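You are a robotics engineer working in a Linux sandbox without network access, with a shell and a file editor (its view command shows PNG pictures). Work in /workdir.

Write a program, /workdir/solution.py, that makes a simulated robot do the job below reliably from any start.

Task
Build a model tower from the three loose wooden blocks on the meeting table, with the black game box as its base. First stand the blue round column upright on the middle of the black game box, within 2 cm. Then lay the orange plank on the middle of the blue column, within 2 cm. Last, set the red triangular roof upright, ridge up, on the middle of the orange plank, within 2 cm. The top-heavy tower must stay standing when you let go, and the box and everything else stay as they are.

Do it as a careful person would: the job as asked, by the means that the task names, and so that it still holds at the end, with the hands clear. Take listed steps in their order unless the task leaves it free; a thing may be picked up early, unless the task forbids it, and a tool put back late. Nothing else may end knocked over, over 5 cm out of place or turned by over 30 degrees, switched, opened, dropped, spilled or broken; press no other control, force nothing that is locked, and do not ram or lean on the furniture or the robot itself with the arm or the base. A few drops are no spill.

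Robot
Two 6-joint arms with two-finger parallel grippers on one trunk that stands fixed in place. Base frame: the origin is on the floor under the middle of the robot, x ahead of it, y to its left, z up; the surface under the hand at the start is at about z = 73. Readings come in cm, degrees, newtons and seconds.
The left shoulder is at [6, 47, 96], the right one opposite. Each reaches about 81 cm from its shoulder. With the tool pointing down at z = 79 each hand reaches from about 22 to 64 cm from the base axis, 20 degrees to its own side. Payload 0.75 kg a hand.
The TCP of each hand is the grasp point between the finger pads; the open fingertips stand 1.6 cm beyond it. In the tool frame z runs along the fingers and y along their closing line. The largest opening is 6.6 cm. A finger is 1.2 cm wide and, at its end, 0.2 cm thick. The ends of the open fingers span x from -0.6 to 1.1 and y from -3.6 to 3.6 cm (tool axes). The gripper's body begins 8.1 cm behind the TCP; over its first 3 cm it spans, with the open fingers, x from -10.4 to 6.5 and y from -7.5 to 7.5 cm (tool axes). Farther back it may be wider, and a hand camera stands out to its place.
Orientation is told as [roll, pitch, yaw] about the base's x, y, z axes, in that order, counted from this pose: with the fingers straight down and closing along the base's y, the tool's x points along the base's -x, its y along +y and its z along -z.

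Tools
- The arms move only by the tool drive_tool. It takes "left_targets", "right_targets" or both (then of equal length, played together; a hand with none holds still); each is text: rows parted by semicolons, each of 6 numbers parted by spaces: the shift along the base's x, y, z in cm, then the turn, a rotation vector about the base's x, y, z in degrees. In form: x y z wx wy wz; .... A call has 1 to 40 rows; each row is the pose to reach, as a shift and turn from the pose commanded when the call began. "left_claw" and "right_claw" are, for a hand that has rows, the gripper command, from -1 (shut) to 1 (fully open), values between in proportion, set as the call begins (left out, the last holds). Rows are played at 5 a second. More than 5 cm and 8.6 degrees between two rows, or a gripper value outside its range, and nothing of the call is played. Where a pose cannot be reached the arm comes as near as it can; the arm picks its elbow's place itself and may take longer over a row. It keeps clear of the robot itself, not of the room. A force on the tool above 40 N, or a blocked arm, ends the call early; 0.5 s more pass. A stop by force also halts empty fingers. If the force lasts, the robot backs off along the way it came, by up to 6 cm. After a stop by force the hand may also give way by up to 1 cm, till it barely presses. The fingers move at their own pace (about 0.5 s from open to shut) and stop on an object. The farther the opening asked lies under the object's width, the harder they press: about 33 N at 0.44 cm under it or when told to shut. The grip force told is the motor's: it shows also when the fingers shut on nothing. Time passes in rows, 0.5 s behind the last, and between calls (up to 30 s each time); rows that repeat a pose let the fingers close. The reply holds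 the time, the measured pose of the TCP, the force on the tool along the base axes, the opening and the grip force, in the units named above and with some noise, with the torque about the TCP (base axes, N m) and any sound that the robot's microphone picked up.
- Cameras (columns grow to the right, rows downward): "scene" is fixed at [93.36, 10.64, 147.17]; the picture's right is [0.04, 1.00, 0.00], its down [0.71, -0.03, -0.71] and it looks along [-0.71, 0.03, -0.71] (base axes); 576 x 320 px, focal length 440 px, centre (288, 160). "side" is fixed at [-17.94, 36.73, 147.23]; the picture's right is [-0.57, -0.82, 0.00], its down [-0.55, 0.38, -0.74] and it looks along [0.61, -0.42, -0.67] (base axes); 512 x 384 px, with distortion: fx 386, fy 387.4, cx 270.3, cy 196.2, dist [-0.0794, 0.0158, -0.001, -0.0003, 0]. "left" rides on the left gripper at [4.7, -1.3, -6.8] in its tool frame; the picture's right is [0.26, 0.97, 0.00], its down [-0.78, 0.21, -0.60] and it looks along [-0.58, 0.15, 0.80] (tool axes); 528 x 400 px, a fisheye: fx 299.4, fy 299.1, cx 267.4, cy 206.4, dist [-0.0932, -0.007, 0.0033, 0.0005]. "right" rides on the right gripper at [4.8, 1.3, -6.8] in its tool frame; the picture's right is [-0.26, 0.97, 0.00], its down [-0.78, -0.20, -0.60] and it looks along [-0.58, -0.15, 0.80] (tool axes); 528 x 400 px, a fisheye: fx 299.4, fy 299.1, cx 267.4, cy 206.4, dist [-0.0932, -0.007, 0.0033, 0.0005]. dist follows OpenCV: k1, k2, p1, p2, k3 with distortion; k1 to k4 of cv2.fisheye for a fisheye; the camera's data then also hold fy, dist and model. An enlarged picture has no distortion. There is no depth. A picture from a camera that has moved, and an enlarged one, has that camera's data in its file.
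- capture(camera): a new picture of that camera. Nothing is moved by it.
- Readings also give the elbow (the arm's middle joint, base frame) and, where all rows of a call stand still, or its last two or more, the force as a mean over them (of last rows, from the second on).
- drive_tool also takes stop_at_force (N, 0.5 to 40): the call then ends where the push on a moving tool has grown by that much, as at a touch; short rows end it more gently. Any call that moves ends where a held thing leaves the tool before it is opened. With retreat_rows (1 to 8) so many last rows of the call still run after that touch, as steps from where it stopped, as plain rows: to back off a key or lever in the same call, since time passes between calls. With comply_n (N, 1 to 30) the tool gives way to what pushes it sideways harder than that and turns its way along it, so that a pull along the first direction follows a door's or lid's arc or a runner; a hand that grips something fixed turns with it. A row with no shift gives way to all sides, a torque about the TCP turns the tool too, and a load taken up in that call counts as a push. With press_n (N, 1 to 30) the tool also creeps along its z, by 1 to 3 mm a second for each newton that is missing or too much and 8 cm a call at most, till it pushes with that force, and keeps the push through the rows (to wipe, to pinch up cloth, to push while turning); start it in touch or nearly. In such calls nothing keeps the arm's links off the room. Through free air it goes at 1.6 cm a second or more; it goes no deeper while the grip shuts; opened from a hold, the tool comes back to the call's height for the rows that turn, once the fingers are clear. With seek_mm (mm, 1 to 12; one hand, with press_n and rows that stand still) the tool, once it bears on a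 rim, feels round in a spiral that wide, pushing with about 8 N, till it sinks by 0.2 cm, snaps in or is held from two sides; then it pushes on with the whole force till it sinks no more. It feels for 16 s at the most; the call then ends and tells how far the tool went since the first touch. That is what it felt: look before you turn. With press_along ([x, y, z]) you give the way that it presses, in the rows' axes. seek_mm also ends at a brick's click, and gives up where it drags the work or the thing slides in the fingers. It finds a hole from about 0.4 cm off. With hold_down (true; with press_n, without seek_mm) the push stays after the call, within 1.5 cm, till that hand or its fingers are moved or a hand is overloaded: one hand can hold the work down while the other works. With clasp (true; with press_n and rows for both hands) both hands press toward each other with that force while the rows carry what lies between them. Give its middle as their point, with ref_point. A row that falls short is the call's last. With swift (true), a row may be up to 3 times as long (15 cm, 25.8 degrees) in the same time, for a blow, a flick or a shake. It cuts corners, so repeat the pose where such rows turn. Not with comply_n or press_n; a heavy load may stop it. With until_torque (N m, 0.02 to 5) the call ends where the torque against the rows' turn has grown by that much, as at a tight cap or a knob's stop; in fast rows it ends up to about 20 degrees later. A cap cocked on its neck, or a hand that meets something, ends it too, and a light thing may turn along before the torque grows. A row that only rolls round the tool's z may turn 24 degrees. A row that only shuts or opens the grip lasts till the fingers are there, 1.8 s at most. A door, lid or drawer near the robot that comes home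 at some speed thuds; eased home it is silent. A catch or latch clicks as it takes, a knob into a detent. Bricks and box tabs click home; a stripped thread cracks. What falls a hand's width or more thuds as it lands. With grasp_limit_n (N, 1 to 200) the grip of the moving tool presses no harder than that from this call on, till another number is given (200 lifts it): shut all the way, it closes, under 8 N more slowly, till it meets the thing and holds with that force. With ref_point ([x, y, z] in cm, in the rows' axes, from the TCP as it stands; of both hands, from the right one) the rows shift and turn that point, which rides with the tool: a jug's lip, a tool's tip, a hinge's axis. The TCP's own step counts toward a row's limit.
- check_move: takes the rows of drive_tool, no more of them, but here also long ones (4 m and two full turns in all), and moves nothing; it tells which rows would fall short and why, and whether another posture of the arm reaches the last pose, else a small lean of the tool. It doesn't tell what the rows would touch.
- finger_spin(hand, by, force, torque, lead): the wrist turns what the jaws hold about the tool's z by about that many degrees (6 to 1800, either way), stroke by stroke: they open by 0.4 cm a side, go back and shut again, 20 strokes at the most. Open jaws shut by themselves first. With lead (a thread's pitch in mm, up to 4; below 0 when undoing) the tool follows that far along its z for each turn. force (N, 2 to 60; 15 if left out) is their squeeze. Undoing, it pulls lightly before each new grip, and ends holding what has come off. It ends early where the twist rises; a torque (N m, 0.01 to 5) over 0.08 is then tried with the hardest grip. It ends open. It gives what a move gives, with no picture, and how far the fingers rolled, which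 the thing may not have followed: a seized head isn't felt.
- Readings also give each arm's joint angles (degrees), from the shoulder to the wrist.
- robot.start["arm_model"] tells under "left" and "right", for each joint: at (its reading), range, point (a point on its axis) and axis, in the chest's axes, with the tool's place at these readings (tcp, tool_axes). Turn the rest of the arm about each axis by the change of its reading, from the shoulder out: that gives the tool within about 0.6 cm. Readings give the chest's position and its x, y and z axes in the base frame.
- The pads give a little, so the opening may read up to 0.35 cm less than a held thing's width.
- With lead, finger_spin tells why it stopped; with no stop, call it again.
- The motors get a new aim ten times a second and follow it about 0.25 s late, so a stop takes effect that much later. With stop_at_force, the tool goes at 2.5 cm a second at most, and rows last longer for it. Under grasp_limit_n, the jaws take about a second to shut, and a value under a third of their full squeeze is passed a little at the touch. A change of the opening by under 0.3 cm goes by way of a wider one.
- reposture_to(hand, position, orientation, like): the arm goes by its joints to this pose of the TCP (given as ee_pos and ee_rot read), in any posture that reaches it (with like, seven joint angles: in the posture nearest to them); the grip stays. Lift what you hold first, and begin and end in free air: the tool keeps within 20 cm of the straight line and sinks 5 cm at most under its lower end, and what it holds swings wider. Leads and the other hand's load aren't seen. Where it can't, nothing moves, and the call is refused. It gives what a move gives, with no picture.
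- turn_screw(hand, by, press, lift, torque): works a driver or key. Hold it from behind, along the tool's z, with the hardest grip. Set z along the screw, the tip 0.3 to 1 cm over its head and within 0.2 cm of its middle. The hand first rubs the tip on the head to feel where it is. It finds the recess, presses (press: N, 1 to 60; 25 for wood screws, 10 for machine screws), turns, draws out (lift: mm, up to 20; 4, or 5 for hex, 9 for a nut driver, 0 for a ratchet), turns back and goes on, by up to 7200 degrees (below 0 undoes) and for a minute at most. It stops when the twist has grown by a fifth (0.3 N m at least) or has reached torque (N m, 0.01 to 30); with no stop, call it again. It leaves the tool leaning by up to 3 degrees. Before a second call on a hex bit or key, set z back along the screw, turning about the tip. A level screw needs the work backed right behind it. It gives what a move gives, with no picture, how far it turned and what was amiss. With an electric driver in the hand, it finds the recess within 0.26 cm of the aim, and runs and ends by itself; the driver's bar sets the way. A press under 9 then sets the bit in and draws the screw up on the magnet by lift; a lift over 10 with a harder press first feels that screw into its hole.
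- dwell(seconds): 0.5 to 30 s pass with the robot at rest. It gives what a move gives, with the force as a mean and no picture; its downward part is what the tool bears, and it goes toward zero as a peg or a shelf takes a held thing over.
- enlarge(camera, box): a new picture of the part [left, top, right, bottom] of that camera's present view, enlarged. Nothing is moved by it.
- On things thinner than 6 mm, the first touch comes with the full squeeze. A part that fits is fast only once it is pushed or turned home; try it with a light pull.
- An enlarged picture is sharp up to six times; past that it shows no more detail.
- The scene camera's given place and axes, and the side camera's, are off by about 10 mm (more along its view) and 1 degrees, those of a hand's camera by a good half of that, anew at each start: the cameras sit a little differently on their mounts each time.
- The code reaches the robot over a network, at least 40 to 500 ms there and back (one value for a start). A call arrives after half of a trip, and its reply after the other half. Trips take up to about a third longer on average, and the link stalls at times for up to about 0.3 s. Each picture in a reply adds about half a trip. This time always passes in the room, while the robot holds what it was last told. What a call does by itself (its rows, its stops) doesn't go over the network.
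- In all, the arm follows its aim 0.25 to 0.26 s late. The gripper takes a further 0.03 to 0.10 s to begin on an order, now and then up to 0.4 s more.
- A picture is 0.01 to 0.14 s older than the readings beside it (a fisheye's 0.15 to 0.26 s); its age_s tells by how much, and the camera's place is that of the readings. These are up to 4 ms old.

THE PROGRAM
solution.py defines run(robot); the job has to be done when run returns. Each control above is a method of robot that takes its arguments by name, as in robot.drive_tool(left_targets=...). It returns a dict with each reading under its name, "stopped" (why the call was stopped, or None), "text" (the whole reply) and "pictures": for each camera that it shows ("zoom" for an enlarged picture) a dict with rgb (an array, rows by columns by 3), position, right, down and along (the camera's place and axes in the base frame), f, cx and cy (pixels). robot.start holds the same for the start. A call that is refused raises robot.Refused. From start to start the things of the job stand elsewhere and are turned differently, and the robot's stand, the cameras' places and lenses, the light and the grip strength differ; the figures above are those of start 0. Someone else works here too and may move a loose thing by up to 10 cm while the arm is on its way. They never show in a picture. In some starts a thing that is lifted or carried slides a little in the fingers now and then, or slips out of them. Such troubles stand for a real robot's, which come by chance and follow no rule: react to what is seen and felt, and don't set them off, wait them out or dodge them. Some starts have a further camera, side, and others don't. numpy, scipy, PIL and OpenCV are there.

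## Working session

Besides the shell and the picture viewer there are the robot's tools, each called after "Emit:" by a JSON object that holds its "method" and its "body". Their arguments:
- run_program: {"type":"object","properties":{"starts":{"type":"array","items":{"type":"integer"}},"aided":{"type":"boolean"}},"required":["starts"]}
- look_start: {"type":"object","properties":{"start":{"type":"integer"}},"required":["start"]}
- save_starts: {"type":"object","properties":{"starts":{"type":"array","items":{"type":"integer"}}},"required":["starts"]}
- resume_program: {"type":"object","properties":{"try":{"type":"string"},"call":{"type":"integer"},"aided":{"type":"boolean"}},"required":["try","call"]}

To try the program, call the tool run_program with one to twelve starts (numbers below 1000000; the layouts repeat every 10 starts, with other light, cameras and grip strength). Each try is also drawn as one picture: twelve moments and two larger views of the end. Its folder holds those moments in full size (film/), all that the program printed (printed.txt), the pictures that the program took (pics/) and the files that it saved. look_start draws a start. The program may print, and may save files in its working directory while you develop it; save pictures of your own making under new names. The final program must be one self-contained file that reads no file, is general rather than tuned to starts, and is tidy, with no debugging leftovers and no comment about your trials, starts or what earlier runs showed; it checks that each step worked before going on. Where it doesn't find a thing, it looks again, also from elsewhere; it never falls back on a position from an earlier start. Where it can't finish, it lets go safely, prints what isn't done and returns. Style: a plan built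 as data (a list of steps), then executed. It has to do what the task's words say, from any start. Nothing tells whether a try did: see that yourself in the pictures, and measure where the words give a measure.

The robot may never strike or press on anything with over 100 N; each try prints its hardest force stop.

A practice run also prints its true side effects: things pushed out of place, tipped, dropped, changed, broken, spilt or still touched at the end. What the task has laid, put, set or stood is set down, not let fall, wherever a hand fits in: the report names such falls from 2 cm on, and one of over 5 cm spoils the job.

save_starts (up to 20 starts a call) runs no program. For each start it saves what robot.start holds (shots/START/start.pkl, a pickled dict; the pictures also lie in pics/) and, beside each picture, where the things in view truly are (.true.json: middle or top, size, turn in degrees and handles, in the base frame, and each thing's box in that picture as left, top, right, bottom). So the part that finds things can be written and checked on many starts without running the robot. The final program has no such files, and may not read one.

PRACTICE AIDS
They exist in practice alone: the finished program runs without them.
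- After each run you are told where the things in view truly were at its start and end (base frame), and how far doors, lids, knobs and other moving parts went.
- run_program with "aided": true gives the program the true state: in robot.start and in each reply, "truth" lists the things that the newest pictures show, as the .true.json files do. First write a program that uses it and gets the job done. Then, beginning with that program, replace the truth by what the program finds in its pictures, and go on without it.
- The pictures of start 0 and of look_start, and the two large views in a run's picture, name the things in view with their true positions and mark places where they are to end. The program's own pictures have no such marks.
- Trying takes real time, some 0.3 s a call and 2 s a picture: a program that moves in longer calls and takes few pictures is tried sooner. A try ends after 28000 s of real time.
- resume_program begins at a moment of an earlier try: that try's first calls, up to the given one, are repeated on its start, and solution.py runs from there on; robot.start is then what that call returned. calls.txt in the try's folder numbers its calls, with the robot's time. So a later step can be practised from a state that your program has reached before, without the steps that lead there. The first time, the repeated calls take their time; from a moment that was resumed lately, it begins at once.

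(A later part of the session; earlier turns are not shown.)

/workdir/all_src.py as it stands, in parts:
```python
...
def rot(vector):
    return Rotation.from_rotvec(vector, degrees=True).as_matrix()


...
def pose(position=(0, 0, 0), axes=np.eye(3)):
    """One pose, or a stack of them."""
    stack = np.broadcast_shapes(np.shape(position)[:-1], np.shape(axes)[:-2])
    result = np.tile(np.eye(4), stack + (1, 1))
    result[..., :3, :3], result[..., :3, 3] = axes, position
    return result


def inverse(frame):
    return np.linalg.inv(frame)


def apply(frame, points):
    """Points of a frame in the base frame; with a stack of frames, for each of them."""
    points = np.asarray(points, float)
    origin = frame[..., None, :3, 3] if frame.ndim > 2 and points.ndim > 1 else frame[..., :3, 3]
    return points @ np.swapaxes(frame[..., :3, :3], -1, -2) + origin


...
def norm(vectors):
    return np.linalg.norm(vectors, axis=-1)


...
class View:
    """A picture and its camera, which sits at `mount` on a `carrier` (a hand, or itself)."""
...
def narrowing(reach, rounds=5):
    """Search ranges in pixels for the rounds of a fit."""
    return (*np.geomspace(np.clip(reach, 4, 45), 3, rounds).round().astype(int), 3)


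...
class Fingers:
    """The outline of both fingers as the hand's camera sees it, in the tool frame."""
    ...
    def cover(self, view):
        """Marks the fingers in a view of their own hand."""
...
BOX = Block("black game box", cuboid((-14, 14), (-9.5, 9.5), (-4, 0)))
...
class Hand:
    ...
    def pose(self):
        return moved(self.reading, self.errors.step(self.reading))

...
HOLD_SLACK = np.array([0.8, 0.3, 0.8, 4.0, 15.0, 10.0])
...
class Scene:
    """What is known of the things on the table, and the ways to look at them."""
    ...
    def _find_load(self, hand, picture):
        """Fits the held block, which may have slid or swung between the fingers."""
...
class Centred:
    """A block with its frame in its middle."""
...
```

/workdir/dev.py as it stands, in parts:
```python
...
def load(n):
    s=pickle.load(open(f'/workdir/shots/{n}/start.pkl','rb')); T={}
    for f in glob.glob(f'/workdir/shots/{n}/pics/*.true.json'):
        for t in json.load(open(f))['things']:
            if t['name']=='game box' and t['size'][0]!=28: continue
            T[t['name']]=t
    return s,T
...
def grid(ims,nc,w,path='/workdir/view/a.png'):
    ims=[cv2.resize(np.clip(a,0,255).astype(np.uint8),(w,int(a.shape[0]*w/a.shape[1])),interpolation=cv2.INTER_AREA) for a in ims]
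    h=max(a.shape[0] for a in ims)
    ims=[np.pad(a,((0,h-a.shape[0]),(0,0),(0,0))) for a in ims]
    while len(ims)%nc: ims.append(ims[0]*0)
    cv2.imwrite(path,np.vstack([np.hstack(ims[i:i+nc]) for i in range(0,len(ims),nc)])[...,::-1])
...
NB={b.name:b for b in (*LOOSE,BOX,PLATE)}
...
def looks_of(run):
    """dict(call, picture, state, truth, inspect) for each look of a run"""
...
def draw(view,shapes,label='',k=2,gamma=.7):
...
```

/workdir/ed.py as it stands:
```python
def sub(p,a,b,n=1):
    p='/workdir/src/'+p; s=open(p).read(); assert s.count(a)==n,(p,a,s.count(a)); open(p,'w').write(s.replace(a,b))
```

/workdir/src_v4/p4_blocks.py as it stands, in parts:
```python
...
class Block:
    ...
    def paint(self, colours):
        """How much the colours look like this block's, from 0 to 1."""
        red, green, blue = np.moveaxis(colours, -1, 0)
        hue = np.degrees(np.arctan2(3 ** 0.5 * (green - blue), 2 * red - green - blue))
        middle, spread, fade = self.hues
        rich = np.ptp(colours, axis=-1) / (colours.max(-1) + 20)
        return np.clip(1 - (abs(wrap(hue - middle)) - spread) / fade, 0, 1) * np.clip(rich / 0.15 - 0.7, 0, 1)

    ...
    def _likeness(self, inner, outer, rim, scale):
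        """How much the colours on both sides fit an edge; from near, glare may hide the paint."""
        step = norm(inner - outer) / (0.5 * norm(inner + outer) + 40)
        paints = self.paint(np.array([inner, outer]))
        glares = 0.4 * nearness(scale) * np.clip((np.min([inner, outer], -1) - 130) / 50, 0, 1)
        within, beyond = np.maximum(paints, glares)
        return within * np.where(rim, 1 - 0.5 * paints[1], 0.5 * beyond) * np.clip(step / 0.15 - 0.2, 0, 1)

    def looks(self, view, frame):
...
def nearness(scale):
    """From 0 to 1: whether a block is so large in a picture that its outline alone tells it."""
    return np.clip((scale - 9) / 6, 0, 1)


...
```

View /workdir/view/a.png

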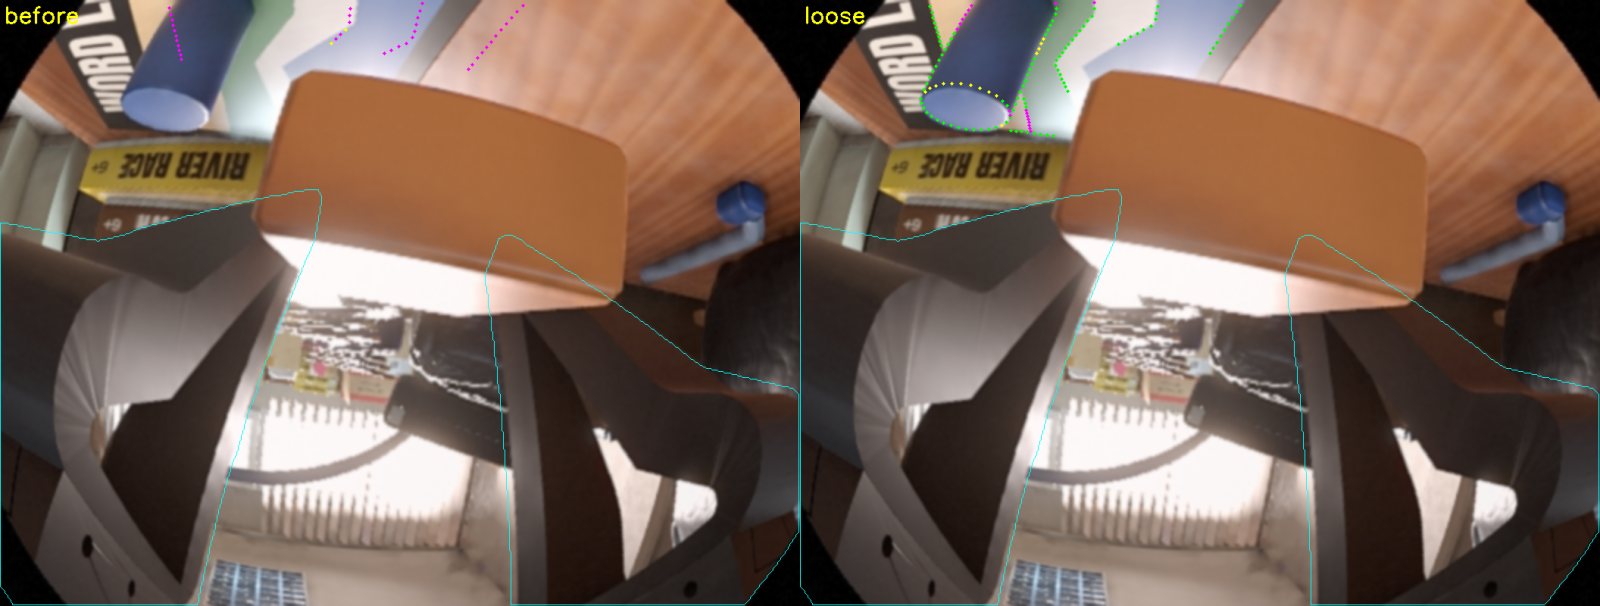

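```bash
cd /workdir; cat > mk_held.py <<'EOF'
# collects all looks with a load into one pickle, with the true hold where the lid was aligned
from dev import *
NAMES={'blue column':'toy column','orange plank':'toy plank','red roof':'toy roof'}
out=[]
for d in sorted(glob.glob('/workdir/runs/0*/log.pkl')):
    run=d.split('/')[-2]
    if run[:3] in ('002','003','005','011','012'): continue
    try: Ls=looks_of(run)
    except Exception as e: print(run,e); continue
    seq=None
    for L in Ls:
        st=L['st']
        if not st['load'] or st.get('hold2') is None: seq=None; continue
        T={t['name']:t for t in L['truth'] or [] if t['name']!='game box' or t['size'][0]==28}
        ref=None; block=NB[st['load']]
        if NAMES[st['load']] in T and 'game box' in T and np.trace(st['doubt'][:2,:2])**.5<.33:
            b=T['game box']; w=st['poses'][BOX.name]@inverse(pose([*b['centre'][:2],77],rot([0,0,b['yaw']])))
            ref=apply(inverse(st['after'])@w,T[NAMES[st['load']]]['centre'])
        if seq is None or seq[0]['load']!=st['load']: seq=[]; out.append(seq)
        pic={k:v for k,v in L['pic'].items()}
        seq.append(dict(run=run,call=L['call'],load=st['load'],pic=pic,mount=st['mount'],opening=st['opening'],hold=st['hold'],hold2=st['hold2'],pose=st['after'],ref=ref))
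pickle.dump(out,open('held.pkl','wb')); print(len(out),sum(map(len,out)))
EOF
OMP_NUM_THREADS=1 python mk_held.py; ls -la held.pkl
cat > t_held.py <<'EOF'
from dev import *
import types
S=pickle.load(open('held.pkl','rb')); part=int(sys.argv[1]); rows=[]
_fit=fit; R=[]
def fit(*a,**k):
    r=_fit(*a,**k); R.append(r); return r
t0=time.time()
for seq in S[part::2]:
    block=NB[seq[0]['load']]; h=types.SimpleNamespace(load=block,hold=seq[0]['hold'])
    for L in seq:
        h.mount,h.opening,h.pose=L['mount'],L['opening'],L['pose']; R.clear(); before=h.hold
        try: Scene._find_load(None,h,L['pic']); ok=True
        except Trouble: ok=False
        sup=[r.support for r in R if np.allclose(r.pose@pose(-block.middle),h.hold)] or [0]
        c=apply(h.hold,(block.low+block.high)/2)
        rows.append((L['run'],L['call'],block.name,ok,sup[0],len(R),None if L['ref'] is None else c-L['ref'],c-apply(before,(block.low+block.high)/2),c-apply(L['hold2'],(block.low+block.high)/2)))
pickle.dump(rows,open(f'/tmp/held{part}.pkl','wb')); print('time',time.time()-t0)
EOF
cat > held.sh <<'EOF'
cd /workdir; export OMP_NUM_THREADS=1; python t_held.py 0 & python t_held.py 1; wait
python - <<'PY'
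import pickle, numpy as np
np.set_printoptions(precision=2,suppress=True)
rows=pickle.load(open('/tmp/held0.pkl','rb'))+pickle.load(open('/tmp/held1.pkl','rb'))
for name in ('blue column','orange plank','red roof'):
    r=[x for x in rows if x[2]==name]; e=np.array([np.linalg.norm(x[6]) for x in r if x[6] is not None]); s=np.array([x[4] for x in r])
    print(name,len(r),'err med %.2f p90 %.2f max %.2f'%(np.median(e),np.percentile(e,90),e.max()),'support min %.2f p10 %.2f med %.2f'%(s.min(),np.percentile(s,10),np.median(s)),'fits/look %.1f'%np.mean([x[5] for x in r]))
for x in sorted(rows,key=lambda x:x[:2]):
    if not x[3] or x[4]<.6 or (x[6] is not None and np.linalg.norm(x[6])>.5): print(x[0],x[1],x[2],x[3],'sup %.2f'%x[4],'err',x[6],'change',x[7])
PY
EOF
bash held.sh
```

```text
114 500
-rw-r--r-- 1 agent agent 317280193 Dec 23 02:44 held.pkl
time 79.28860998153687
time 84.65340638160706
blue column 161 err med 0.15 p90 0.27 max 1.41 support min 0.00 p10 0.00 med 0.00 fits/look 0.0
orange plank 189 err med 0.22 p90 0.35 max 0.59 support min 0.00 p10 0.00 med 0.00 fits/look 0.0
red roof 150 err med 0.17 p90 0.31 max 0.39 support min 0.00 p10 0.00 med 0.00 fits/look 0.0
006_start0 21 blue column True sup 0.00 err None change [-0.16  0.19 -0.02]
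006_start0 24 blue column True sup 0.00 err [ 0.02  0.04 -0.19] change [ 0.   -0.01  0.03]
006_start0 32 blue column True sup 0.00 err [ 0.08 -0.03 -0.13] change [-0.01  0.   -0.01]
006_start0 38 blue column True sup 0.00 err [ 0.01 -0.1  -0.07] change [ 0.   -0.   -0.01]
006_start0 68 orange plank True sup 0.00 err None change [ 0.01 -0.09 -0.  ]
006_start0 71 orange plank True sup 0.00 err [-0.05 -0.04  0.07] change [0.05 0.06 0.45]
006_start0 74 orange plank True sup 0.00 err [ 0.05  0.06 -0.16] change [-0.04 -0.06 -0.13]
006_start0 81 orange plank True sup 0.00 err [ 0.04 -0.   -0.06] change [ 0.   -0.   -0.01]
006_start0 87 orange plank True sup 0.00 err [0.03 0.03 0.04] change [ 0. -0. -0.]
006_start0 117 red roof True sup 0.00 err None change [ 0.1   0.07 -0.04]
006_start0 121 red roof True sup 0.00 err None change [ 0.02 -0.    0.03]
006_start0 124 red roof True sup 0.00 err [-0.19  0.28 -0.  ] change [0.   0.   0.01]
006_start0 131 red roof True sup 0.00 err [-0.17  0.14 -0.02] change [-0.05 -0.01 -0.02]
006_start0 135 red roof True sup 0.00 err [-0.11  0.19 -0.04] change [ 0.   -0.   -0.02]
006_start1 22 blue column True sup 0.00 err None change [-0.1   0.08  0.09]
006_start1 25 blue column True sup 0.00 err [ 0.12 -0.08 -0.09] change [ 0.03 -0.02 -0.02]
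006_start1 33 blue column True sup 0.00 err [ 0.05 -0.12 -0.15] change [ 0.01 -0.   -0.02]
006_start1 37 blue column True sup 0.00 err [ 0.14 -0.04 -0.14] change [ 0.05 -0.02 -0.05]
006_start1 67 orange plank True sup 0.00 err None change [-0.11 -0.14  0.11]
006_start1 70 orange plank True sup 0.00 err [-0.21 -0.09  0.13] change [ 0.02  0.   -0.01]
006_start1 73 orange plank True sup 0.00 err None change [-0.13 -0.01 -0.12]
006_start1 77 orange plank True sup 0.00 err None change [ 0.23 -0.05 -0.  ]
006_start1 86 orange plank True sup 0.00 err None change [-0.01 -0.    0.01]
006_start1 90 orange plank True sup 0.00 err None change [-0.    0.    0.01]
006_start1 124 orange plank True sup 0.00 err None change [ 0.21  0.16 -0.3 ]
006_start1 128 orange plank True sup 0.00 err [ 0.37  0.07 -0.45] change [ 0.05 -0.   -0.03]
006_start1 131 orange plank True sup 0.00 err [ 0.27  0.03 -0.2 ] change [-0.02 -0.    0.03]
006_start1 137 orange plank True sup 0.00 err [ 0.31  0.02 -0.17] change [-0.01  0.    0.02]
006_start1 140 orange plank True sup 0.00 err [ 0.27  0.01 -0.16] change [-0.   -0.    0.01]
006_start1 173 red roof True sup 0.00 err None change [ 0.2   0.03 -0.07]
006_start1 179 red roof True sup 0.00 err None change [-0.07 -0.   -0.01]
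006_start1 184 red roof True sup 0.00 err None change [-0.   -0.    0.01]
006_start1 187 red roof True sup 0.00 err None change [0.01 0.01 0.01]
006_start1 193 red roof True sup 0.00 err [-0.32  0.09 -0.19] change [0.03 0.   0.02]
006_start1 199 red roof True sup 0.00 err [-0.32  0.09 -0.16] change [-0.02 -0.   -0.01]
007_start2 24 blue column True sup 0.00 err [-0.09  0.12  0.07] change [ 0.02 -0.01 -0.01]
007_start2 27 blue column True sup 0.00 err [-0.13  0.1   0.13] change [ 1.28 -0.03  1.91]
007_start2 34 blue column True sup 0.00 err [-0.12  0.11  0.18] change [-0.02 -0.02  0.06]
007_start2 62 orange plank True sup 0.00 err None change [-0.11 -0.02  0.11]
007_start2 66 orange plank True sup 0.00 err None change [0.2  0.02 0.2 ]
007_start2 76 orange plank True sup 0.00 err None change [-0.   -0.    0.01]
007_start2 82 orange plank True sup 0.00 err None change [-0. -0. -0.]
007_start2 114 orange plank True sup 0.00 err None change [-0.09  0.   -0.01]
007_start2 117 orange plank True sup 0.00 err [-0.06  0.24 -0.01] change [-0.03  0.01  0.01]
007_start2 120 orange plank True sup 0.00 err [-0.01  0.11  0.06] change [ 0.01 -0.    0.  ]
007_start2 127 orange plank True sup 0.00 err [-0.06  0.19 -0.02] change [0.1  0.03 0.42]
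007_start2 157 red roof True sup 0.00 err None change [-0.01  0.05 -0.08]
007_start2 161 red roof True sup 0.00 err [ 0.07 -0.12 -0.08] change [-0.14  0.05  0.41]
007_start2 164 red roof True sup 0.00 err [ 0.02 -0.07  0.  ] change [-0.   -0.07  0.14]
007_start2 171 red roof True sup 0.00 err [ 0.08 -0.    0.01] change [-0.    0.    0.01]
007_start2 175 red roof True sup 0.00 err [0.1  0.   0.02] change [-0.01 -0.    0.  ]
007_start3 44 blue column True sup 0.00 err None change [-0.03  0.09 -0.04]
007_start3 47 blue column True sup 0.00 err [-0.14 -0.06 -0.01] change [ 0.04  0.01 -0.02]
007_start3 54 blue column True sup 0.00 err [-0.11 -0.01  0.  ] change [-0.03  0.01  0.01]
007_start3 60 blue column True sup 0.00 err [-0.14  0.01  0.03] change [-0.  0.  0.]
007_start3 88 orange plank True sup 0.00 err None change [-0.17  0.08 -0.05]
007_start3 121 orange plank True sup 0.00 err None change [-0.06  0.03  0.01]
007_start3 155 orange plank True sup 0.00 err None change [ 0.02  0.07 -0.04]
007_start3 159 orange plank True sup 0.00 err [-0.2  -0.08  0.1 ] change [-0.02 -0.03 -0.04]
007_start3 162 orange plank True sup 0.00 err [-0.25  0.03  0.08] change [-0.    0.    0.01]
007_start3 169 orange plank True sup 0.00 err [-0.3  -0.13 -0.16] change [-0.06 -0.11 -0.24]
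007_start3 174 orange plank True sup 0.00 err [-0.25  0.01  0.09] change [0.06 0.11 0.23]
007_start3 201 red roof True sup 0.00 err None change [-0.03  0.07  0.02]
007_start3 237 red roof True sup 0.00 err None change [-0.08  0.02  0.01]
007_start3 267 red roof True sup 0.00 err None change [-0.04  0.    0.02]
007_start3 270 red roof True sup 0.00 err [-0.09 -0.13 -0.15] change [ 0.34 -0.02  0.32]
007_start3 273 red roof True sup 0.00 err None change [-0.01 -0.    0.01]
007_start3 281 red roof True sup 0.00 err [-0.11 -0.05  0.05] change [-0.03  0.04  0.13]
007_start3 284 red roof True sup 0.00 err [-0.16 -0.09  0.06] change [ 0.   -0.01 -0.01]
007_start4 21 blue column True sup 0.00 err None change [-0.01 -0.    0.02]
007_start4 25 blue column True sup 0.00 err [-0.21 -0.03  0.05] change [0.   0.   0.02]
007_start4 31 blue column True sup 0.00 err [-0.21 -0.04  0.04] change [-0. -0.  0.]
007_start4 34 blue column True sup 0.00 err [-0.09 -0.06  0.03] change [-0. -0.  0.]
007_start4 66 orange plank True sup 0.00 err None change [-0.03 -0.   -0.04]
007_start4 69 orange plank True sup 0.00 err [-0.14  0.45 -0.12] change [ 0.03  0.05 -0.08]
007_start4 72 orange plank True sup 0.00 err [-0.15  0.17 -0.13] change [-0.02 -0.04  0.  ]
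007_start4 78 orange plank True sup 0.00 err [-0.17  0.16 -0.  ] change [-0.   -0.    0.01]
007_start4 81 orange plank True sup 0.00 err [-0.06  0.15 -0.02] change [ 0.    0.01 -0.01]
007_start4 134 red roof True sup 0.00 err None change [-0.04  0.   -0.01]
007_start4 138 red roof True sup 0.00 err None change [ 0.06 -0.01 -0.02]
007_start4 141 red roof True sup 0.00 err None change [ 0.01  0.01 -0.02]
007_start4 149 red roof True sup 0.00 err [ 0.14  0.11 -0.06] change [-0.01  0.   -0.01]
007_start4 155 red roof True sup 0.00 err [ 0.11  0.17 -0.04] change [-0.01  0.   -0.  ]
007_start5 25 blue column True sup 0.00 err None change [ 0.07 -0.01 -0.02]
007_start5 28 blue column True sup 0.00 err [ 0.12  0.05 -0.03] change [-0.01 -0.01  0.02]
007_start5 38 blue column True sup 0.00 err [ 0.22 -0.08 -0.18] change [ 0.15 -0.09 -0.15]
007_start5 42 blue column True sup 0.00 err [-0.01  0.01 -0.06] change [-0.21  0.07  0.16]
007_start5 46 blue column True sup 0.00 err [ 0.08  0.04 -0.03] change [ 0.   -0.    0.01]
007_start5 75 orange plank True sup 0.00 err None change [-0.   -0.01 -0.01]
007_start5 78 orange plank True sup 0.00 err [-0.06  0.15  0.  ] change [-0.01 -0.   -0.  ]
007_start5 81 orange plank True sup 0.00 err [-0.03  0.04  0.03] change [-0.01 -0.   -0.  ]
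007_start5 91 orange plank True sup 0.00 err [ 0.06 -0.01  0.  ] change [ 0.01 -0.02 -0.02]
007_start5 97 orange plank True sup 0.00 err [-0.01 -0.01  0.04] change [0. 0. 0.]
007_start5 127 red roof True sup 0.00 err None change [ 0.18  0.01 -0.16]
007_start5 131 red roof True sup 0.00 err [-0.18 -0.13 -0.22] change [-0.02  0.    0.01]
007_start5 134 red roof True sup 0.00 err [-0.13 -0.19 -0.07] change [-0.01  0.01  0.02]
007_start5 142 red roof True sup 0.00 err [-0.08 -0.18  0.01] change [-0.02 -0.    0.01]
007_start5 148 red roof True sup 0.00 err [-0.09 -0.17 -0.06] change [-0.01 -0.    0.01]
008_start6 22 blue column True sup 0.00 err None change [-0.01  0.01  0.  ]
008_start6 25 blue column True sup 0.00 err [-0.21  0.19  0.11] change [-0.  0. -0.]
008_start6 34 blue column True sup 0.00 err [-0.14  0.02  0.  ] change [0.   0.   0.01]
008_start6 37 blue column True sup 0.00 err [-0.1   0.04  0.  ] change [-0.02  0.    0.  ]
008_start6 75 orange plank True sup 0.00 err None change [-1.04  0.08  0.88]
008_start6 78 orange plank True sup 0.00 err [-0.14  0.21  0.44] change [ 0.02 -0.   -0.02]
008_start6 81 orange plank True sup 0.00 err [-0.33  0.12  0.2 ] change [ 0.    0.   -0.01]
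008_start6 88 orange plank True sup 0.00 err [-0.26  0.07  0.16] change [ 0.01 -0.01 -0.02]
008_start6 94 orange plank True sup 0.00 err [-0.08  0.09  0.18] change [0.15 0.03 0.05]
008_start6 132 red roof True sup 0.00 err None change [-0.04 -0.01 -0.1 ]
008_start6 136 red roof True sup 0.00 err [-0.12  0.06  0.03] change [-0.05  0.    0.11]
008_start6 139 red roof True sup 0.00 err [ 0.05  0.04 -0.03] change [-0.01  0.   -0.  ]
008_start6 146 red roof True sup 0.00 err [0.01 0.   0.01] change [-0.   -0.   -0.01]
008_start6 153 red roof True sup 0.00 err [ 0.    0.01 -0.09] change [0.01 0.   0.02]
008_start6 157 red roof True sup 0.00 err [ 0.    0.01 -0.02] change [-0.01 -0.   -0.02]
008_start7 48 blue column True sup 0.00 err None change [-0.09  0.04  0.01]
008_start7 51 blue column True sup 0.00 err [-0.14  0.18 -0.02] change [ 0.    0.01 -0.  ]
008_start7 59 blue column True sup 0.00 err [-0.14  0.13  0.03] change [-0.    0.01 -0.  ]
008_start7 63 blue column True sup 0.00 err [-0.14  0.09  0.06] change [-0.06  0.04  0.03]
008_start7 90 orange plank True sup 0.00 err None change [-0.03 -0.   -0.  ]
008_start7 93 orange plank True sup 0.00 err [-0.07  0.19  0.17] change [0.17 0.01 0.3 ]
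008_start7 102 orange plank True sup 0.00 err [-0.12  0.12  0.09] change [-0.03 -0.02 -0.04]
008_start7 109 orange plank True sup 0.00 err [-0.12  0.06  0.12] change [ 0. -0. -0.]
008_start7 112 orange plank True sup 0.00 err [-0.13  0.08  0.06] change [ 0. -0.  0.]
008_start7 140 red roof True sup 0.00 err None change [ 0.17  0.01 -0.12]
008_start7 143 red roof True sup 0.00 err [0.02 0.09 0.12] change [1.19 0.02 2.22]
008_start7 146 red roof True sup 0.00 err None change [ 0.26 -0.    0.49]
008_start7 153 red roof True sup 0.00 err [0.08 0.1  0.03] change [-0.01 -0.    0.  ]
008_start7 157 red roof True sup 0.00 err [ 0.03  0.1  -0.01] change [-0.01  0.    0.01]
008_start8 22 blue column True sup 0.00 err None change [-0.    0.01 -0.01]
008_start8 25 blue column True sup 0.00 err [-0.13  0.07  0.01] change [ 0.01  0.   -0.01]
008_start8 31 blue column True sup 0.00 err [-0.15 -0.01 -0.02] change [ 0. -0. -0.]
008_start8 37 blue column True sup 0.00 err [-0.12 -0.02  0.06] change [ 0. -0. -0.]
008_start8 65 orange plank True sup 0.00 err None change [-0.07  0.01  0.02]
008_start8 68 orange plank True sup 0.00 err [-0.11  0.15  0.04] change [-0.16 -0.06  0.16]
008_start8 71 orange plank True sup 0.00 err [-0.19  0.1   0.16] change [-0. -0. -0.]
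008_start8 77 orange plank True sup 0.00 err [-0.15  0.11  0.21] change [-0. -0.  0.]
008_start8 80 orange plank True sup 0.00 err [-0.17  0.09  0.23] change [-0. -0.  0.]
008_start8 109 red roof True sup 0.00 err None change [-0.01  0.01  0.01]
008_start8 113 red roof True sup 0.00 err None change [ 0.03 -0.   -0.02]
008_start8 116 red roof True sup 0.00 err [-0.01  0.15 -0.02] change [-0.01 -0.01  0.01]
008_start8 123 red roof True sup 0.00 err [-0.04  0.14  0.01] change [ 0.   -0.    0.01]
008_start8 127 red roof True sup 0.00 err [-0.08  0.12  0.  ] change [ 0.01  0.   -0.  ]
008_start9 43 blue column True sup 0.00 err None change [0.02 0.08 0.06]
008_start9 47 blue column True sup 0.00 err [-0.06  0.02  0.07] change [-0.02 -0.    0.  ]
008_start9 54 blue column True sup 0.00 err [0.06 0.04 0.05] change [ 0.01 -0.   -0.  ]
008_start9 60 blue column True sup 0.00 err [-0.    0.13  0.35] change [-0.01  0.09  0.26]
008_start9 90 orange plank True sup 0.00 err None change [-0.01  0.06 -0.02]
008_start9 94 orange plank True sup 0.00 err [-0.11 -0.15  0.17] change [-0.14  0.02  0.12]
008_start9 97 orange plank True sup 0.00 err [-0.11 -0.16  0.12] change [ 0.   -0.   -0.01]
008_start9 105 orange plank True sup 0.00 err [-0.13 -0.13  0.19] change [ 0.01 -0.   -0.  ]
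008_start9 136 red roof True sup 0.00 err None change [ 0.03 -0.   -0.03]
008_start9 140 red roof True sup 0.00 err [ 0.2  -0.21  0.02] change [-0.05 -0.    0.01]
008_start9 143 red roof True sup 0.00 err [ 0.11 -0.1   0.04] change [-0.02 -0.    0.02]
008_start9 152 red roof True sup 0.00 err [-0.04 -0.15  0.09] change [-0.01 -0.01  0.02]
008_start9 156 red roof True sup 0.00 err [-0.07 -0.13  0.  ] change [-0.01 -0.    0.01]
009_start10 43 orange plank True sup 0.00 err None change [-0.03  0.04 -0.04]
009_start10 46 orange plank True sup 0.00 err None change [ 0.04 -0.   -0.05]
009_start10 53 orange plank True sup 0.00 err None change [ 0.02 -0.01 -0.  ]
009_start10 56 orange plank True sup 0.00 err None change [ 0.01 -0.    0.  ]
009_start10 98 blue column True sup 0.00 err None change [0.02 0.01 0.03]
009_start10 103 blue column True sup 0.00 err None change [0.08 0.01 0.23]
009_start10 112 blue column True sup 0.00 err None change [ 0.01  0.   -0.01]
009_start10 116 blue column True sup 0.00 err None change [ 0.   -0.   -0.01]
009_start10 157 blue column True sup 0.00 err None change [-0.01 -0.   -0.01]
009_start10 161 blue column True sup 0.00 err [ 0.06 -0.09 -0.17] change [ 0.06 -0.01  0.29]
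009_start10 170 blue column True sup 0.00 err [ 0.04 -0.03 -0.03] change [-0.  0.  0.]
009_start10 176 blue column True sup 0.00 err [0.   0.02 0.06] change [0. 0. 0.]
009_start10 254 orange plank True sup 0.00 err None change [ 0.03  0.01 -0.02]
009_start10 258 orange plank True sup 0.00 err [-0.1   0.03  0.01] change [0.09 0.02 0.45]
009_start10 261 orange plank True sup 0.00 err [-0.33 -0.   -0.  ] change [-0.01 -0.    0.  ]
009_start10 268 orange plank True sup 0.00 err [-0.16  0.08  0.02] change [-0. -0.  0.]
009_start10 274 orange plank True sup 0.00 err [-0.09  0.   -0.03] change [-0.16 -0.04  0.23]
009_start10 301 red roof True sup 0.00 err None change [0.02 0.   0.01]
009_start10 305 red roof True sup 0.00 err [-0.   -0.18 -0.04] change [-0.05  0.01  0.  ]
< truncated lines 181-334 >
...rue sup 0.00 err [ 0.05  0.27 -0.09] change [-0.01 -0.    0.01]
010_start48 137 red roof True sup 0.00 err [-0.01  0.2  -0.07] change [-0.02 -0.01  0.01]
010_start49 23 blue column True sup 0.00 err None change [0.01 0.   0.04]
010_start49 27 blue column True sup 0.00 err [-0.01 -0.16  0.13] change [ 0.02  0.   -0.  ]
010_start49 34 blue column True sup 0.00 err [-0.1  -0.07  0.08] change [-0.01  0.   -0.03]
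010_start49 38 blue column True sup 0.00 err [-0.1  -0.09  0.09] change [ 0.    0.   -0.01]
010_start49 66 orange plank True sup 0.00 err None change [-0.03 -0.01  0.02]
010_start49 70 orange plank True sup 0.00 err [-0.09 -0.11  0.06] change [0.   0.   0.01]
010_start49 73 orange plank True sup 0.00 err [-0.09 -0.17  0.19] change [ 0.   -0.    0.01]
010_start49 81 orange plank True sup 0.00 err [-0.06 -0.11  0.14] change [-0.01 -0.   -0.  ]
010_start49 85 orange plank True sup 0.00 err [-0.04 -0.09  0.19] change [ 0.01  0.   -0.  ]
010_start49 114 red roof True sup 0.00 err None change [ 0.03  0.01 -0.  ]
010_start49 117 red roof True sup 0.00 err None change [-0.02 -0.01  0.  ]
010_start49 120 red roof True sup 0.00 err [-0.04  0.09 -0.03] change [ 0.06 -0.01  0.03]
010_start49 128 red roof True sup 0.00 err [0.05 0.1  0.05] change [-0.01 -0.01  0.02]
010_start49 131 red roof True sup 0.00 err [ 0.1   0.07 -0.  ] change [-0.   -0.    0.01]
013_start45 29 blue column True sup 0.00 err None change [-0.23  0.02  0.02]
013_start45 32 blue column True sup 0.00 err [ 0.03 -0.05  0.01] change [ 0.2  -0.   -0.06]
013_start45 41 blue column True sup 0.00 err [ 0.08 -0.05 -0.04] change [ 0.02 -0.02  0.  ]
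013_start45 47 blue column True sup 0.00 err [-0.01 -0.09  0.03] change [-0.02  0.02  0.01]
013_start45 77 orange plank True sup 0.00 err None change [ 0.02 -0.    0.  ]
013_start45 81 orange plank True sup 0.00 err [ 0.   -0.2   0.22] change [ 0.11 -0.   -0.05]
013_start45 84 orange plank True sup 0.00 err [-0.09 -0.1   0.09] change [-0.    0.01  0.01]
013_start45 91 orange plank True sup 0.00 err [-0.03 -0.11  0.15] change [-0.   -0.    0.01]
013_start45 94 orange plank True sup 0.00 err [ 0.02 -0.06  0.11] change [ 0.    0.   -0.01]
013_start45 123 red roof True sup 0.00 err None change [-0.03  0.01 -0.04]
013_start45 127 red roof True sup 0.00 err None change [-0.05 -0.   -0.02]
013_start45 130 red roof True sup 0.00 err [-0.09 -0.08 -0.04] change [-0.01  0.   -0.01]
013_start45 137 red roof True sup 0.00 err [-0.1  -0.07 -0.01] change [-0.02 -0.01  0.03]
013_start45 140 red roof True sup 0.00 err [-0.03 -0.08 -0.06] change [ 0. -0.  0.]
013_start46 35 blue column True sup 0.00 err None change [ 0.01 -0.05  0.01]
013_start46 39 blue column True sup 0.00 err [-0.17  0.13  0.04] change [ 0.01 -0.    0.04]
013_start46 46 blue column True sup 0.00 err [-0.18  0.06  0.06] change [-0.01  0.01 -0.01]
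013_start46 50 blue column True sup 0.00 err [-0.15  0.06  0.08] change [0.02 0.   0.04]
013_start46 81 orange plank True sup 0.00 err None change [-0.17  0.03  0.17]
013_start46 84 orange plank True sup 0.00 err [-0.07  0.28  0.37] change [ 0.49 -0.04  0.5 ]
013_start46 87 orange plank True sup 0.00 err None change [0.26 0.   0.36]
013_start46 93 orange plank True sup 0.00 err [-0.24  0.17  0.18] change [ 0.   -0.   -0.01]
013_start46 97 orange plank True sup 0.00 err [-0.22  0.12  0.22] change [ 0.    0.   -0.01]
013_start46 127 red roof True sup 0.00 err None change [-0.03  0.   -0.03]
013_start46 131 red roof True sup 0.00 err [-0.17  0.12  0.04] change [-0.06  0.    0.  ]
013_start46 134 red roof True sup 0.00 err [-0.01  0.14 -0.09] change [-0.01  0.   -0.01]
013_start46 141 red roof True sup 0.00 err [-0.    0.02 -0.06] change [-0.    0.    0.01]
013_start46 147 red roof True sup 0.00 err [-0.1   0.08 -0.09] change [-0.02 -0.01 -0.01]
013_start47 22 blue column True sup 0.00 err None change [ 0.02  0.02 -0.01]
013_start47 26 blue column True sup 0.00 err [ 0.03 -0.22  0.08] change [-0.01  0.01  0.01]
013_start47 32 blue column True sup 0.00 err [ 0.03 -0.01  0.02] change [-0.01  0.    0.01]
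013_start47 38 blue column True sup 0.00 err [ 0.03 -0.01  0.08] change [-0. -0. -0.]
013_start47 69 orange plank True sup 0.00 err None change [0.72 0.   0.31]
013_start47 72 orange plank True sup 0.00 err [-0.   -0.07  0.29] change [0.11 0.01 0.1 ]
013_start47 81 orange plank True sup 0.00 err [ 0.11 -0.12  0.15] change [-0.02  0.   -0.04]
013_start47 87 orange plank True sup 0.00 err [ 0.02 -0.11  0.15] change [-0.04  0.   -0.01]
013_start47 93 orange plank True sup 0.00 err [-0.03 -0.1   0.13] change [-0.01 -0.   -0.  ]
013_start47 124 red roof True sup 0.00 err None change [-0.07  0.02  0.1 ]
013_start47 128 red roof True sup 0.00 err [-0.15  0.08  0.1 ] change [ 0.05 -0.05 -0.09]
013_start47 131 red roof True sup 0.00 err None change [ 0. -0. -0.]
013_start47 137 red roof True sup 0.00 err None change [ 0. -0. -0.]
013_start47 143 red roof True sup 0.00 err [-0.08  0.05 -0.05] change [ 0.01 -0.   -0.01]
013_start60 22 blue column True sup 0.00 err None change [-0.07  0.04  0.  ]
013_start60 26 blue column True sup 0.00 err [ 0.04 -0.12 -0.04] change [ 0.02 -0.    0.02]
013_start60 33 blue column True sup 0.00 err [-0.06 -0.04 -0.04] change [ 0.01 -0.    0.02]
013_start60 37 blue column True sup 0.00 err [-0.08 -0.04 -0.04] change [ 0.   -0.    0.01]
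013_start60 70 orange plank True sup 0.00 err None change [-0.03  0.   -0.06]
013_start60 73 orange plank True sup 0.00 err [-0.06  0.04  0.04] change [ 0.01  0.01 -0.01]
013_start60 76 orange plank True sup 0.00 err [-0.01 -0.09 -0.05] change [-0. -0. -0.]
013_start60 84 orange plank True sup 0.00 err [-0.   -0.09 -0.01] change [ 0.   -0.01 -0.01]
013_start60 88 orange plank True sup 0.00 err [-0.05 -0.01  0.09] change [ 0.   -0.   -0.01]
013_start61 22 blue column True sup 0.00 err None change [ 0.02 -0.01  0.08]
013_start61 25 blue column True sup 0.00 err [ 0.17 -0.07 -0.08] change [-0.   -0.01 -0.  ]
013_start61 30 blue column True sup 0.00 err [ 0.05 -0.08 -0.06] change [ 0. -0. -0.]
013_start61 34 blue column True sup 0.00 err [ 0.08 -0.08 -0.1 ] change [-0.01  0.02 -0.05]
013_start61 86 orange plank True sup 0.00 err None change [-0.45 -0.04  0.16]
013_start61 89 orange plank True sup 0.00 err [-0.19 -0.19 -0.03] change [ 0.01 -0.09  0.06]
013_start61 92 orange plank True sup 0.00 err [-0.06 -0.26  0.04] change [ 0.12  0.04 -0.03]
013_start61 99 orange plank True sup 0.00 err [-0.1  -0.3   0.04] change [ 0.01 -0.   -0.  ]
013_start61 104 orange plank True sup 0.00 err [-0.08 -0.21  0.07] change [0.01 0.   0.  ]
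013_start61 135 red roof True sup 0.00 err None change [-0.03  0.01 -0.01]
013_start61 139 red roof True sup 0.00 err None change [-0.05  0.01 -0.  ]
013_start61 142 red roof True sup 0.00 err [-0.26  0.03 -0.12] change [-0.01  0.    0.01]
013_start61 151 red roof True sup 0.00 err [-0.28  0.11 -0.09] change [-0.01 -0.    0.  ]
013_start61 155 red roof True sup 0.00 err [-0.26  0.09 -0.04] change [-0.  0.  0.]
013_start62 24 blue column True sup 0.00 err [-0.12  0.1   0.07] change [-0.03 -0.03 -0.  ]
013_start62 27 blue column True sup 0.00 err [-0.1   0.15  0.04] change [ 0.02  0.   -0.  ]
013_start62 32 blue column True sup 0.00 err [-0.1   0.15  0.04] change [0.01 0.   0.01]
013_start62 37 blue column True sup 0.00 err [-0.07  0.13 -0.  ] change [-0. -0. -0.]
013_start62 90 orange plank True sup 0.00 err None change [ 0.07  0.02 -0.06]
013_start62 93 orange plank True sup 0.00 err None change [ 0.04  0.01 -0.03]
013_start62 96 orange plank True sup 0.00 err None change [ 0.04  0.02 -0.05]
013_start62 105 orange plank True sup 0.00 err None change [-0.01 -0.    0.02]
013_start62 108 orange plank True sup 0.00 err None change [ 0. -0.  0.]
013_start62 157 orange plank True sup 0.00 err None change [-0.06 -0.01 -0.03]
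013_start62 161 orange plank True sup 0.00 err None change [-0.06  0.1   1.24]
013_start62 168 orange plank True sup 0.00 err None change [-0.01  0.    0.02]
013_start62 173 orange plank True sup 0.00 err None change [0. 0. 0.]
013_start62 209 orange plank True sup 0.00 err None change [-0.01 -0.01  0.02]
013_start62 212 orange plank True sup 0.00 err [-0.02  0.23  0.05] change [-0.  0. -0.]
013_start62 215 orange plank True sup 0.00 err [-0.06  0.08  0.16] change [-0.01 -0.07  0.11]
013_start62 223 orange plank True sup 0.00 err [-0.03  0.06  0.2 ] change [-0.01 -0.    0.  ]
013_start62 226 orange plank True sup 0.00 err [-0.11  0.06  0.18] change [-0.01  0.03 -0.01]
013_start62 255 red roof True sup 0.00 err None change [ 0.03 -0.01 -0.  ]
013_start62 259 red roof True sup 0.00 err [ 0.04 -0.19  0.  ] change [-0.39 -0.01  1.04]
013_start62 262 red roof True sup 0.00 err [-0.09 -0.1  -0.09] change [-0.    0.    0.01]
013_start62 270 red roof True sup 0.00 err [ 0.08 -0.02 -0.07] change [-0.01  0.    0.02]
013_start62 273 red roof True sup 0.00 err [ 0.03 -0.   -0.05] change [-0.04 -0.    0.05]
013_start63 23 blue column True sup 0.00 err None change [-0.04 -0.01  0.01]
013_start63 27 blue column True sup 0.00 err [-0.14  0.12 -0.04] change [-0.26  0.05  0.37]
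013_start63 33 blue column True sup 0.00 err [-0.   0.1  0. ] change [ 0. -0. -0.]
013_start63 37 blue column True sup 0.00 err [0.05 0.11 0.  ] change [ 0.  0. -0.]
013_start63 66 orange plank True sup 0.00 err None change [-0.47  0.07  0.2 ]
013_start63 100 orange plank True sup 0.00 err None change [-0.01 -0.01  0.02]
013_start63 103 orange plank True sup 0.00 err [-0.11  0.04 -0.01] change [ 0.27 -0.05  0.42]
013_start63 106 orange plank True sup 0.00 err None change [-0. -0.  0.]
013_start63 113 orange plank True sup 0.00 err [-0.16 -0.1   0.11] change [ 0.   -0.    0.01]
013_start63 117 orange plank True sup 0.00 err [-0.11 -0.06  0.1 ] change [-0. -0. -0.]
013_start63 153 red roof True sup 0.00 err None change [-0.01  0.    0.01]
013_start63 156 red roof True sup 0.00 err None change [ 0.11 -0.05  0.26]
013_start63 159 red roof True sup 0.00 err None change [0.   0.   0.01]
013_start63 167 red roof True sup 0.00 err None change [-0.04  0.    0.03]
013_start63 170 red roof True sup 0.00 err [-0.04 -0.12  0.06] change [0.   0.   0.01]
013_start64 23 blue column True sup 0.00 err None change [-0.29 -0.18  0.33]
013_start64 26 blue column True sup 0.00 err [-0.07  0.09 -0.17] change [ 0.28  0.16 -0.37]
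013_start64 32 blue column True sup 0.00 err [-0.04  0.04  0.23] change [-0.04 -0.04  0.34]
013_start64 36 blue column True sup 0.00 err [-0.04  0.16 -0.12] change [ 0.04  0.04 -0.32]
013_start64 39 blue column True sup 0.00 err [ 0.    0.15 -0.15] change [-0.03  0.02 -0.09]
013_start64 68 orange plank True sup 0.00 err None change [-0.    0.   -0.02]
013_start64 71 orange plank True sup 0.00 err [-0.08  0.17  0.15] change [ 0.01 -0.01 -0.05]
013_start64 74 orange plank True sup 0.00 err [-0.07  0.15  0.1 ] change [ 0.   -0.   -0.01]
013_start64 80 orange plank True sup 0.00 err [-0.07  0.19  0.02] change [ 0.01  0.   -0.03]
013_start64 87 orange plank True sup 0.00 err [-0.13  0.13  0.08] change [ 0.    0.01 -0.01]
013_start64 121 red roof True sup 0.00 err None change [-0.   -0.    0.01]
013_start64 126 red roof True sup 0.00 err None change [ 0.05 -0.02 -0.01]
013_start64 129 red roof True sup 0.00 err None change [ 0.03  0.   -0.02]
013_start64 136 red roof True sup 0.00 err [ 0.11  0.08 -0.07] change [-0.    0.   -0.01]
013_start64 139 red roof True sup 0.00 err [0.16 0.09 0.01] change [-0.   -0.    0.01]
013_start68 46 blue column True sup 0.00 err None change [-0.24  0.05  0.14]
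013_start68 49 blue column True sup 0.00 err None change [ 0.03 -0.   -0.04]
013_start68 56 blue column True sup 0.00 err None change [ 0.09 -0.02 -0.08]
013_start68 59 blue column True sup 0.00 err None change [-0.09  0.01  0.06]
013_start68 94 blue column True sup 0.00 err None change [-0.05 -0.03  0.01]
013_start68 97 blue column True sup 0.00 err [-0.21 -0.01  0.02] change [-0.02 -0.01  0.02]
013_start68 102 blue column True sup 0.00 err [-0.15  0.05  0.02] change [ 0.01 -0.   -0.01]
013_start68 106 blue column True sup 0.00 err [-0.16  0.04  0.03] change [-0.   -0.    0.01]
013_start68 135 orange plank True sup 0.00 err None change [-0.1   0.   -0.03]
013_start68 138 orange plank True sup 0.00 err [-0.24  0.1   0.2 ] change [-0.18 -0.01  0.12]
013_start68 141 orange plank True sup 0.00 err [-0.21  0.21  0.17] change [-0.  0.  0.]
013_start68 147 orange plank True sup 0.00 err [-0.21  0.18  0.18] change [-0.01 -0.    0.01]
013_start68 151 orange plank True sup 0.00 err [-0.15  0.17  0.12] change [-0.   -0.01  0.02]
013_start68 184 red roof True sup 0.00 err None change [-0.02  0.03 -0.05]
013_start68 188 red roof True sup 0.00 err [ 0.08  0.29 -0.13] change [ 0.07 -0.02 -0.04]
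013_start68 191 red roof True sup 0.00 err [ 0.    0.23 -0.08] change [ 0.01  0.   -0.01]
013_start68 198 red roof True sup 0.00 err [ 0.1   0.18 -0.01] change [0.01 0.   0.  ]
013_start68 201 red roof True sup 0.00 err [-0.02  0.23 -0.04] change [-0.05 -0.01  0.02]
013_start69 26 blue column True sup 0.00 err None change [ 0.03  0.   -0.03]
013_start69 30 blue column True sup 0.00 err [ 0.02 -0.11  0.05] change [0.02 0.01 0.05]
013_start69 37 blue column True sup 0.00 err [ 0.03 -0.19 -0.32] change [ 0.07 -0.06 -0.36]
013_start69 41 blue column True sup 0.00 err [-0.29  0.05  1.35] change [-0.33  0.24  1.68]
013_start69 45 blue column True sup 0.00 err [-0.31  0.05  1.38] change [-0.01 -0.    0.01]
013_start69 51 blue column True sup 0.00 err [-0.29  0.1   1.1 ] change [ 0.02  0.02 -0.25]
013_start69 55 blue column True sup 0.00 err [-0.22  0.1   1.02] change [ 0.01  0.   -0.01]
013_start69 58 blue column True sup 0.00 err [-0.16  0.11  0.99] change [ 0.08  0.02 -0.03]
013_start69 95 blue column True sup 0.00 err [-0.02 -0.03  0.11] change [-0.05  0.03  0.09]
013_start69 98 blue column True sup 0.00 err [-0.06  0.07  0.1 ] change [-0.01  0.01 -0.01]
013_start69 105 blue column True sup 0.00 err [-0.05  0.    0.04] change [ 0.01 -0.   -0.01]
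013_start69 109 blue column True sup 0.00 err [-0.04 -0.02  0.1 ] change [ 0.01  0.   -0.01]
013_start69 166 orange plank True sup 0.00 err None change [-0.24 -0.   -0.11]
013_start69 169 orange plank True sup 0.00 err [-0.26  0.05  0.35] change [-0.08  0.06  0.12]
013_start69 172 orange plank True sup 0.00 err [-0.19  0.    0.35] change [-0.01  0.    0.  ]
013_start69 180 orange plank True sup 0.00 err [-0.15 -0.09  0.27] change [ 0.01  0.   -0.01]
013_start69 186 orange plank True sup 0.00 err [-0.16 -0.11  0.26] change [-0.    0.   -0.01]
013_start69 222 red roof True sup 0.00 err None change [-0.04  0.01 -0.03]
013_start69 226 red roof True sup 0.00 err [ 0.07 -0.02 -0.06] change [-0.13 -0.01  0.35]
013_start69 229 red roof True sup 0.00 err [ 0.05 -0.01 -0.03] change [-0. -0.  0.]
013_start69 236 red roof True sup 0.00 err [ 0.02 -0.1   0.06] change [-0.01  0.    0.01]
013_start69 239 red roof True sup 0.00 err [ 0.   -0.06  0.03] change [-0.01  0.    0.01]
```

```bash
cd /workdir; sed -i 's/^t0=time.time()/import dev; dev.fit=fit; t0=time.time()/' t_held.py; sed -i 's/^python - <<.PY./python - <<"PY" | head -40/' held.sh; echo BASE; bash held.sh
cat > /tmp/e2.py <<'EOF'
from ed import sub
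sub('p4_blocks.py', '''        """How much the colours on both sides fit an edge; from near, glare may hide the paint."""
        step = norm(inner - outer) / (0.5 * norm(inner + outer) + 40)
        paints = self.paint(np.array([inner, outer]))
        glares = 0.4 * nearness(scale) * np.clip((np.min([inner, outer], -1) - 130) / 50, 0, 1)
        within, beyond = np.maximum(paints, glares)
        return within * np.where(rim, 1 - 0.5 * paints[1], 0.5 * beyond) * np.clip(step / 0.15 - 0.2, 0, 1)
''', '''        """How much the colours on both sides fit an edge; from near, glare or shade may hide the paint."""
        step = norm(inner - outer) / (0.5 * norm(inner + outer) + 40)
        sides = np.array([inner, outer])
        paints = self.paint(sides)
        hidden = np.maximum((sides.min(-1) - 130) / 50, (80 - sides.max(-1)) / 30 * ~rim)
        faces = np.maximum(paints, 0.4 * nearness(scale) * np.clip(hidden, 0, 1))
        likeness = np.where(rim, faces[0] * (1 - 0.5 * paints[1]), 0.5 * faces.min(0))
        return likeness * np.clip(step / 0.15 - 0.2, 0, 1)
''')
EOF
PYTHONPATH=. python /tmp/e2.py; echo V1; bash held.sh
```

```text
BASE
time 92.12018752098083
time 98.28005456924438
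blue column 161 err med 0.15 p90 0.27 max 1.41 support min 0.46 p10 0.66 med 0.86 fits/look 37.9
orange plank 189 err med 0.22 p90 0.35 max 0.59 support min 0.75 p10 0.86 med 0.94 fits/look 6.8
red roof 150 err med 0.17 p90 0.31 max 0.39 support min 0.82 p10 0.91 med 0.98 fits/look 3.1
006_start1 128 orange plank True sup 0.94 err [ 0.37  0.07 -0.45] change [ 0.05 -0.   -0.03]
007_start2 24 blue column True sup 0.47 err [-0.09  0.12  0.07] change [ 0.02 -0.01 -0.01]
007_start5 46 blue column True sup 0.57 err [ 0.08  0.04 -0.03] change [ 0.   -0.    0.01]
008_start6 78 orange plank True sup 0.75 err [-0.14  0.21  0.44] change [ 0.02 -0.   -0.02]
010_start42 64 blue column True sup 0.60 err None change [0. 0. 0.]
013_start62 24 blue column True sup 0.46 err [-0.12  0.1   0.07] change [-0.03 -0.03 -0.  ]
013_start69 30 blue column True sup 0.59 err [ 0.02 -0.11  0.05] change [0.02 0.01 0.05]
013_start69 41 blue column True sup 0.67 err [-0.29  0.05  1.35] change [-0.33  0.24  1.68]
013_start69 45 blue column True sup 0.60 err [-0.31  0.05  1.38] change [-0.01 -0.    0.01]
013_start69 51 blue column True sup 0.65 err [-0.29  0.1   1.1 ] change [ 0.02  0.02 -0.25]
013_start69 55 blue column True sup 0.63 err [-0.22  0.1   1.02] change [ 0.01  0.   -0.01]
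013_start69 58 blue column True sup 0.70 err [-0.16  0.11  0.99] change [ 0.08  0.02 -0.03]
V1
time 93.62167358398438
time 102.79525136947632
blue column 161 err med 0.15 p90 0.22 max 1.41 support min 0.46 p10 0.68 med 0.87 fits/look 35.4
orange plank 189 err med 0.22 p90 0.35 max 0.59 support min 0.75 p10 0.87 med 0.94 fits/look 6.6
red roof 150 err med 0.17 p90 0.31 max 0.39 support min 0.82 p10 0.91 med 0.98 fits/look 3.1
006_start1 128 orange plank True sup 0.94 err [ 0.37  0.07 -0.45] change [ 0.05 -0.   -0.03]
007_start2 24 blue column True sup 0.49 err [-0.09  0.13  0.07] change [ 0.02 -0.01 -0.01]
007_start5 46 blue column True sup 0.55 err [ 0.03  0.07 -0.02] change [ 0.01 -0.    0.02]
008_start6 78 orange plank True sup 0.75 err [-0.14  0.21  0.44] change [ 0.02 -0.   -0.02]
013_start62 24 blue column True sup 0.46 err [-0.12  0.1   0.07] change [-0.03 -0.03 -0.  ]
013_start69 41 blue column True sup 0.67 err [-0.06  0.08  1.4 ] change [-0.1   0.26  1.73]
```

```bash
cd /workdir; cat > t_held_show.py <<'EOF'
from dev import *
S=pickle.load(open('held.pkl','rb')); ims=[]
want=[a.split(':') for a in sys.argv[1:]]
for seq in S:
    for i,L in enumerate(seq):
        if [L['run'],str(L['call'])] in want:
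            block=NB[L['load']]; v=View(L['pic'],np.eye(4),mount=L['mount']); Fingers(L['opening']).cover(v)
            hold=seq[0]['hold2'] if L['run']=='013_start69' else L['hold2']
            r=fit(v,Centred(block),hold@pose(block.middle),HOLD_SLACK/8,narrowing(8))
            im=draw(v,[(block,r.pose@pose(-block.middle))],'',k=3)[100:950,400:1150].copy()
            cv2.putText(im,f"{L['run']} {L['call']} {r.found:.0f}/{r.sought:.0f}",(5,30),0,1,(255,255,0),2); ims.append(im)
grid(ims,3,560)
EOF
OMP_NUM_THREADS=1 python t_held_show.py 007_start2:24 007_start5:46 013_start62:24 010_start42:64 013_start69:41 013_start69:37
```

```text
(no output)
```

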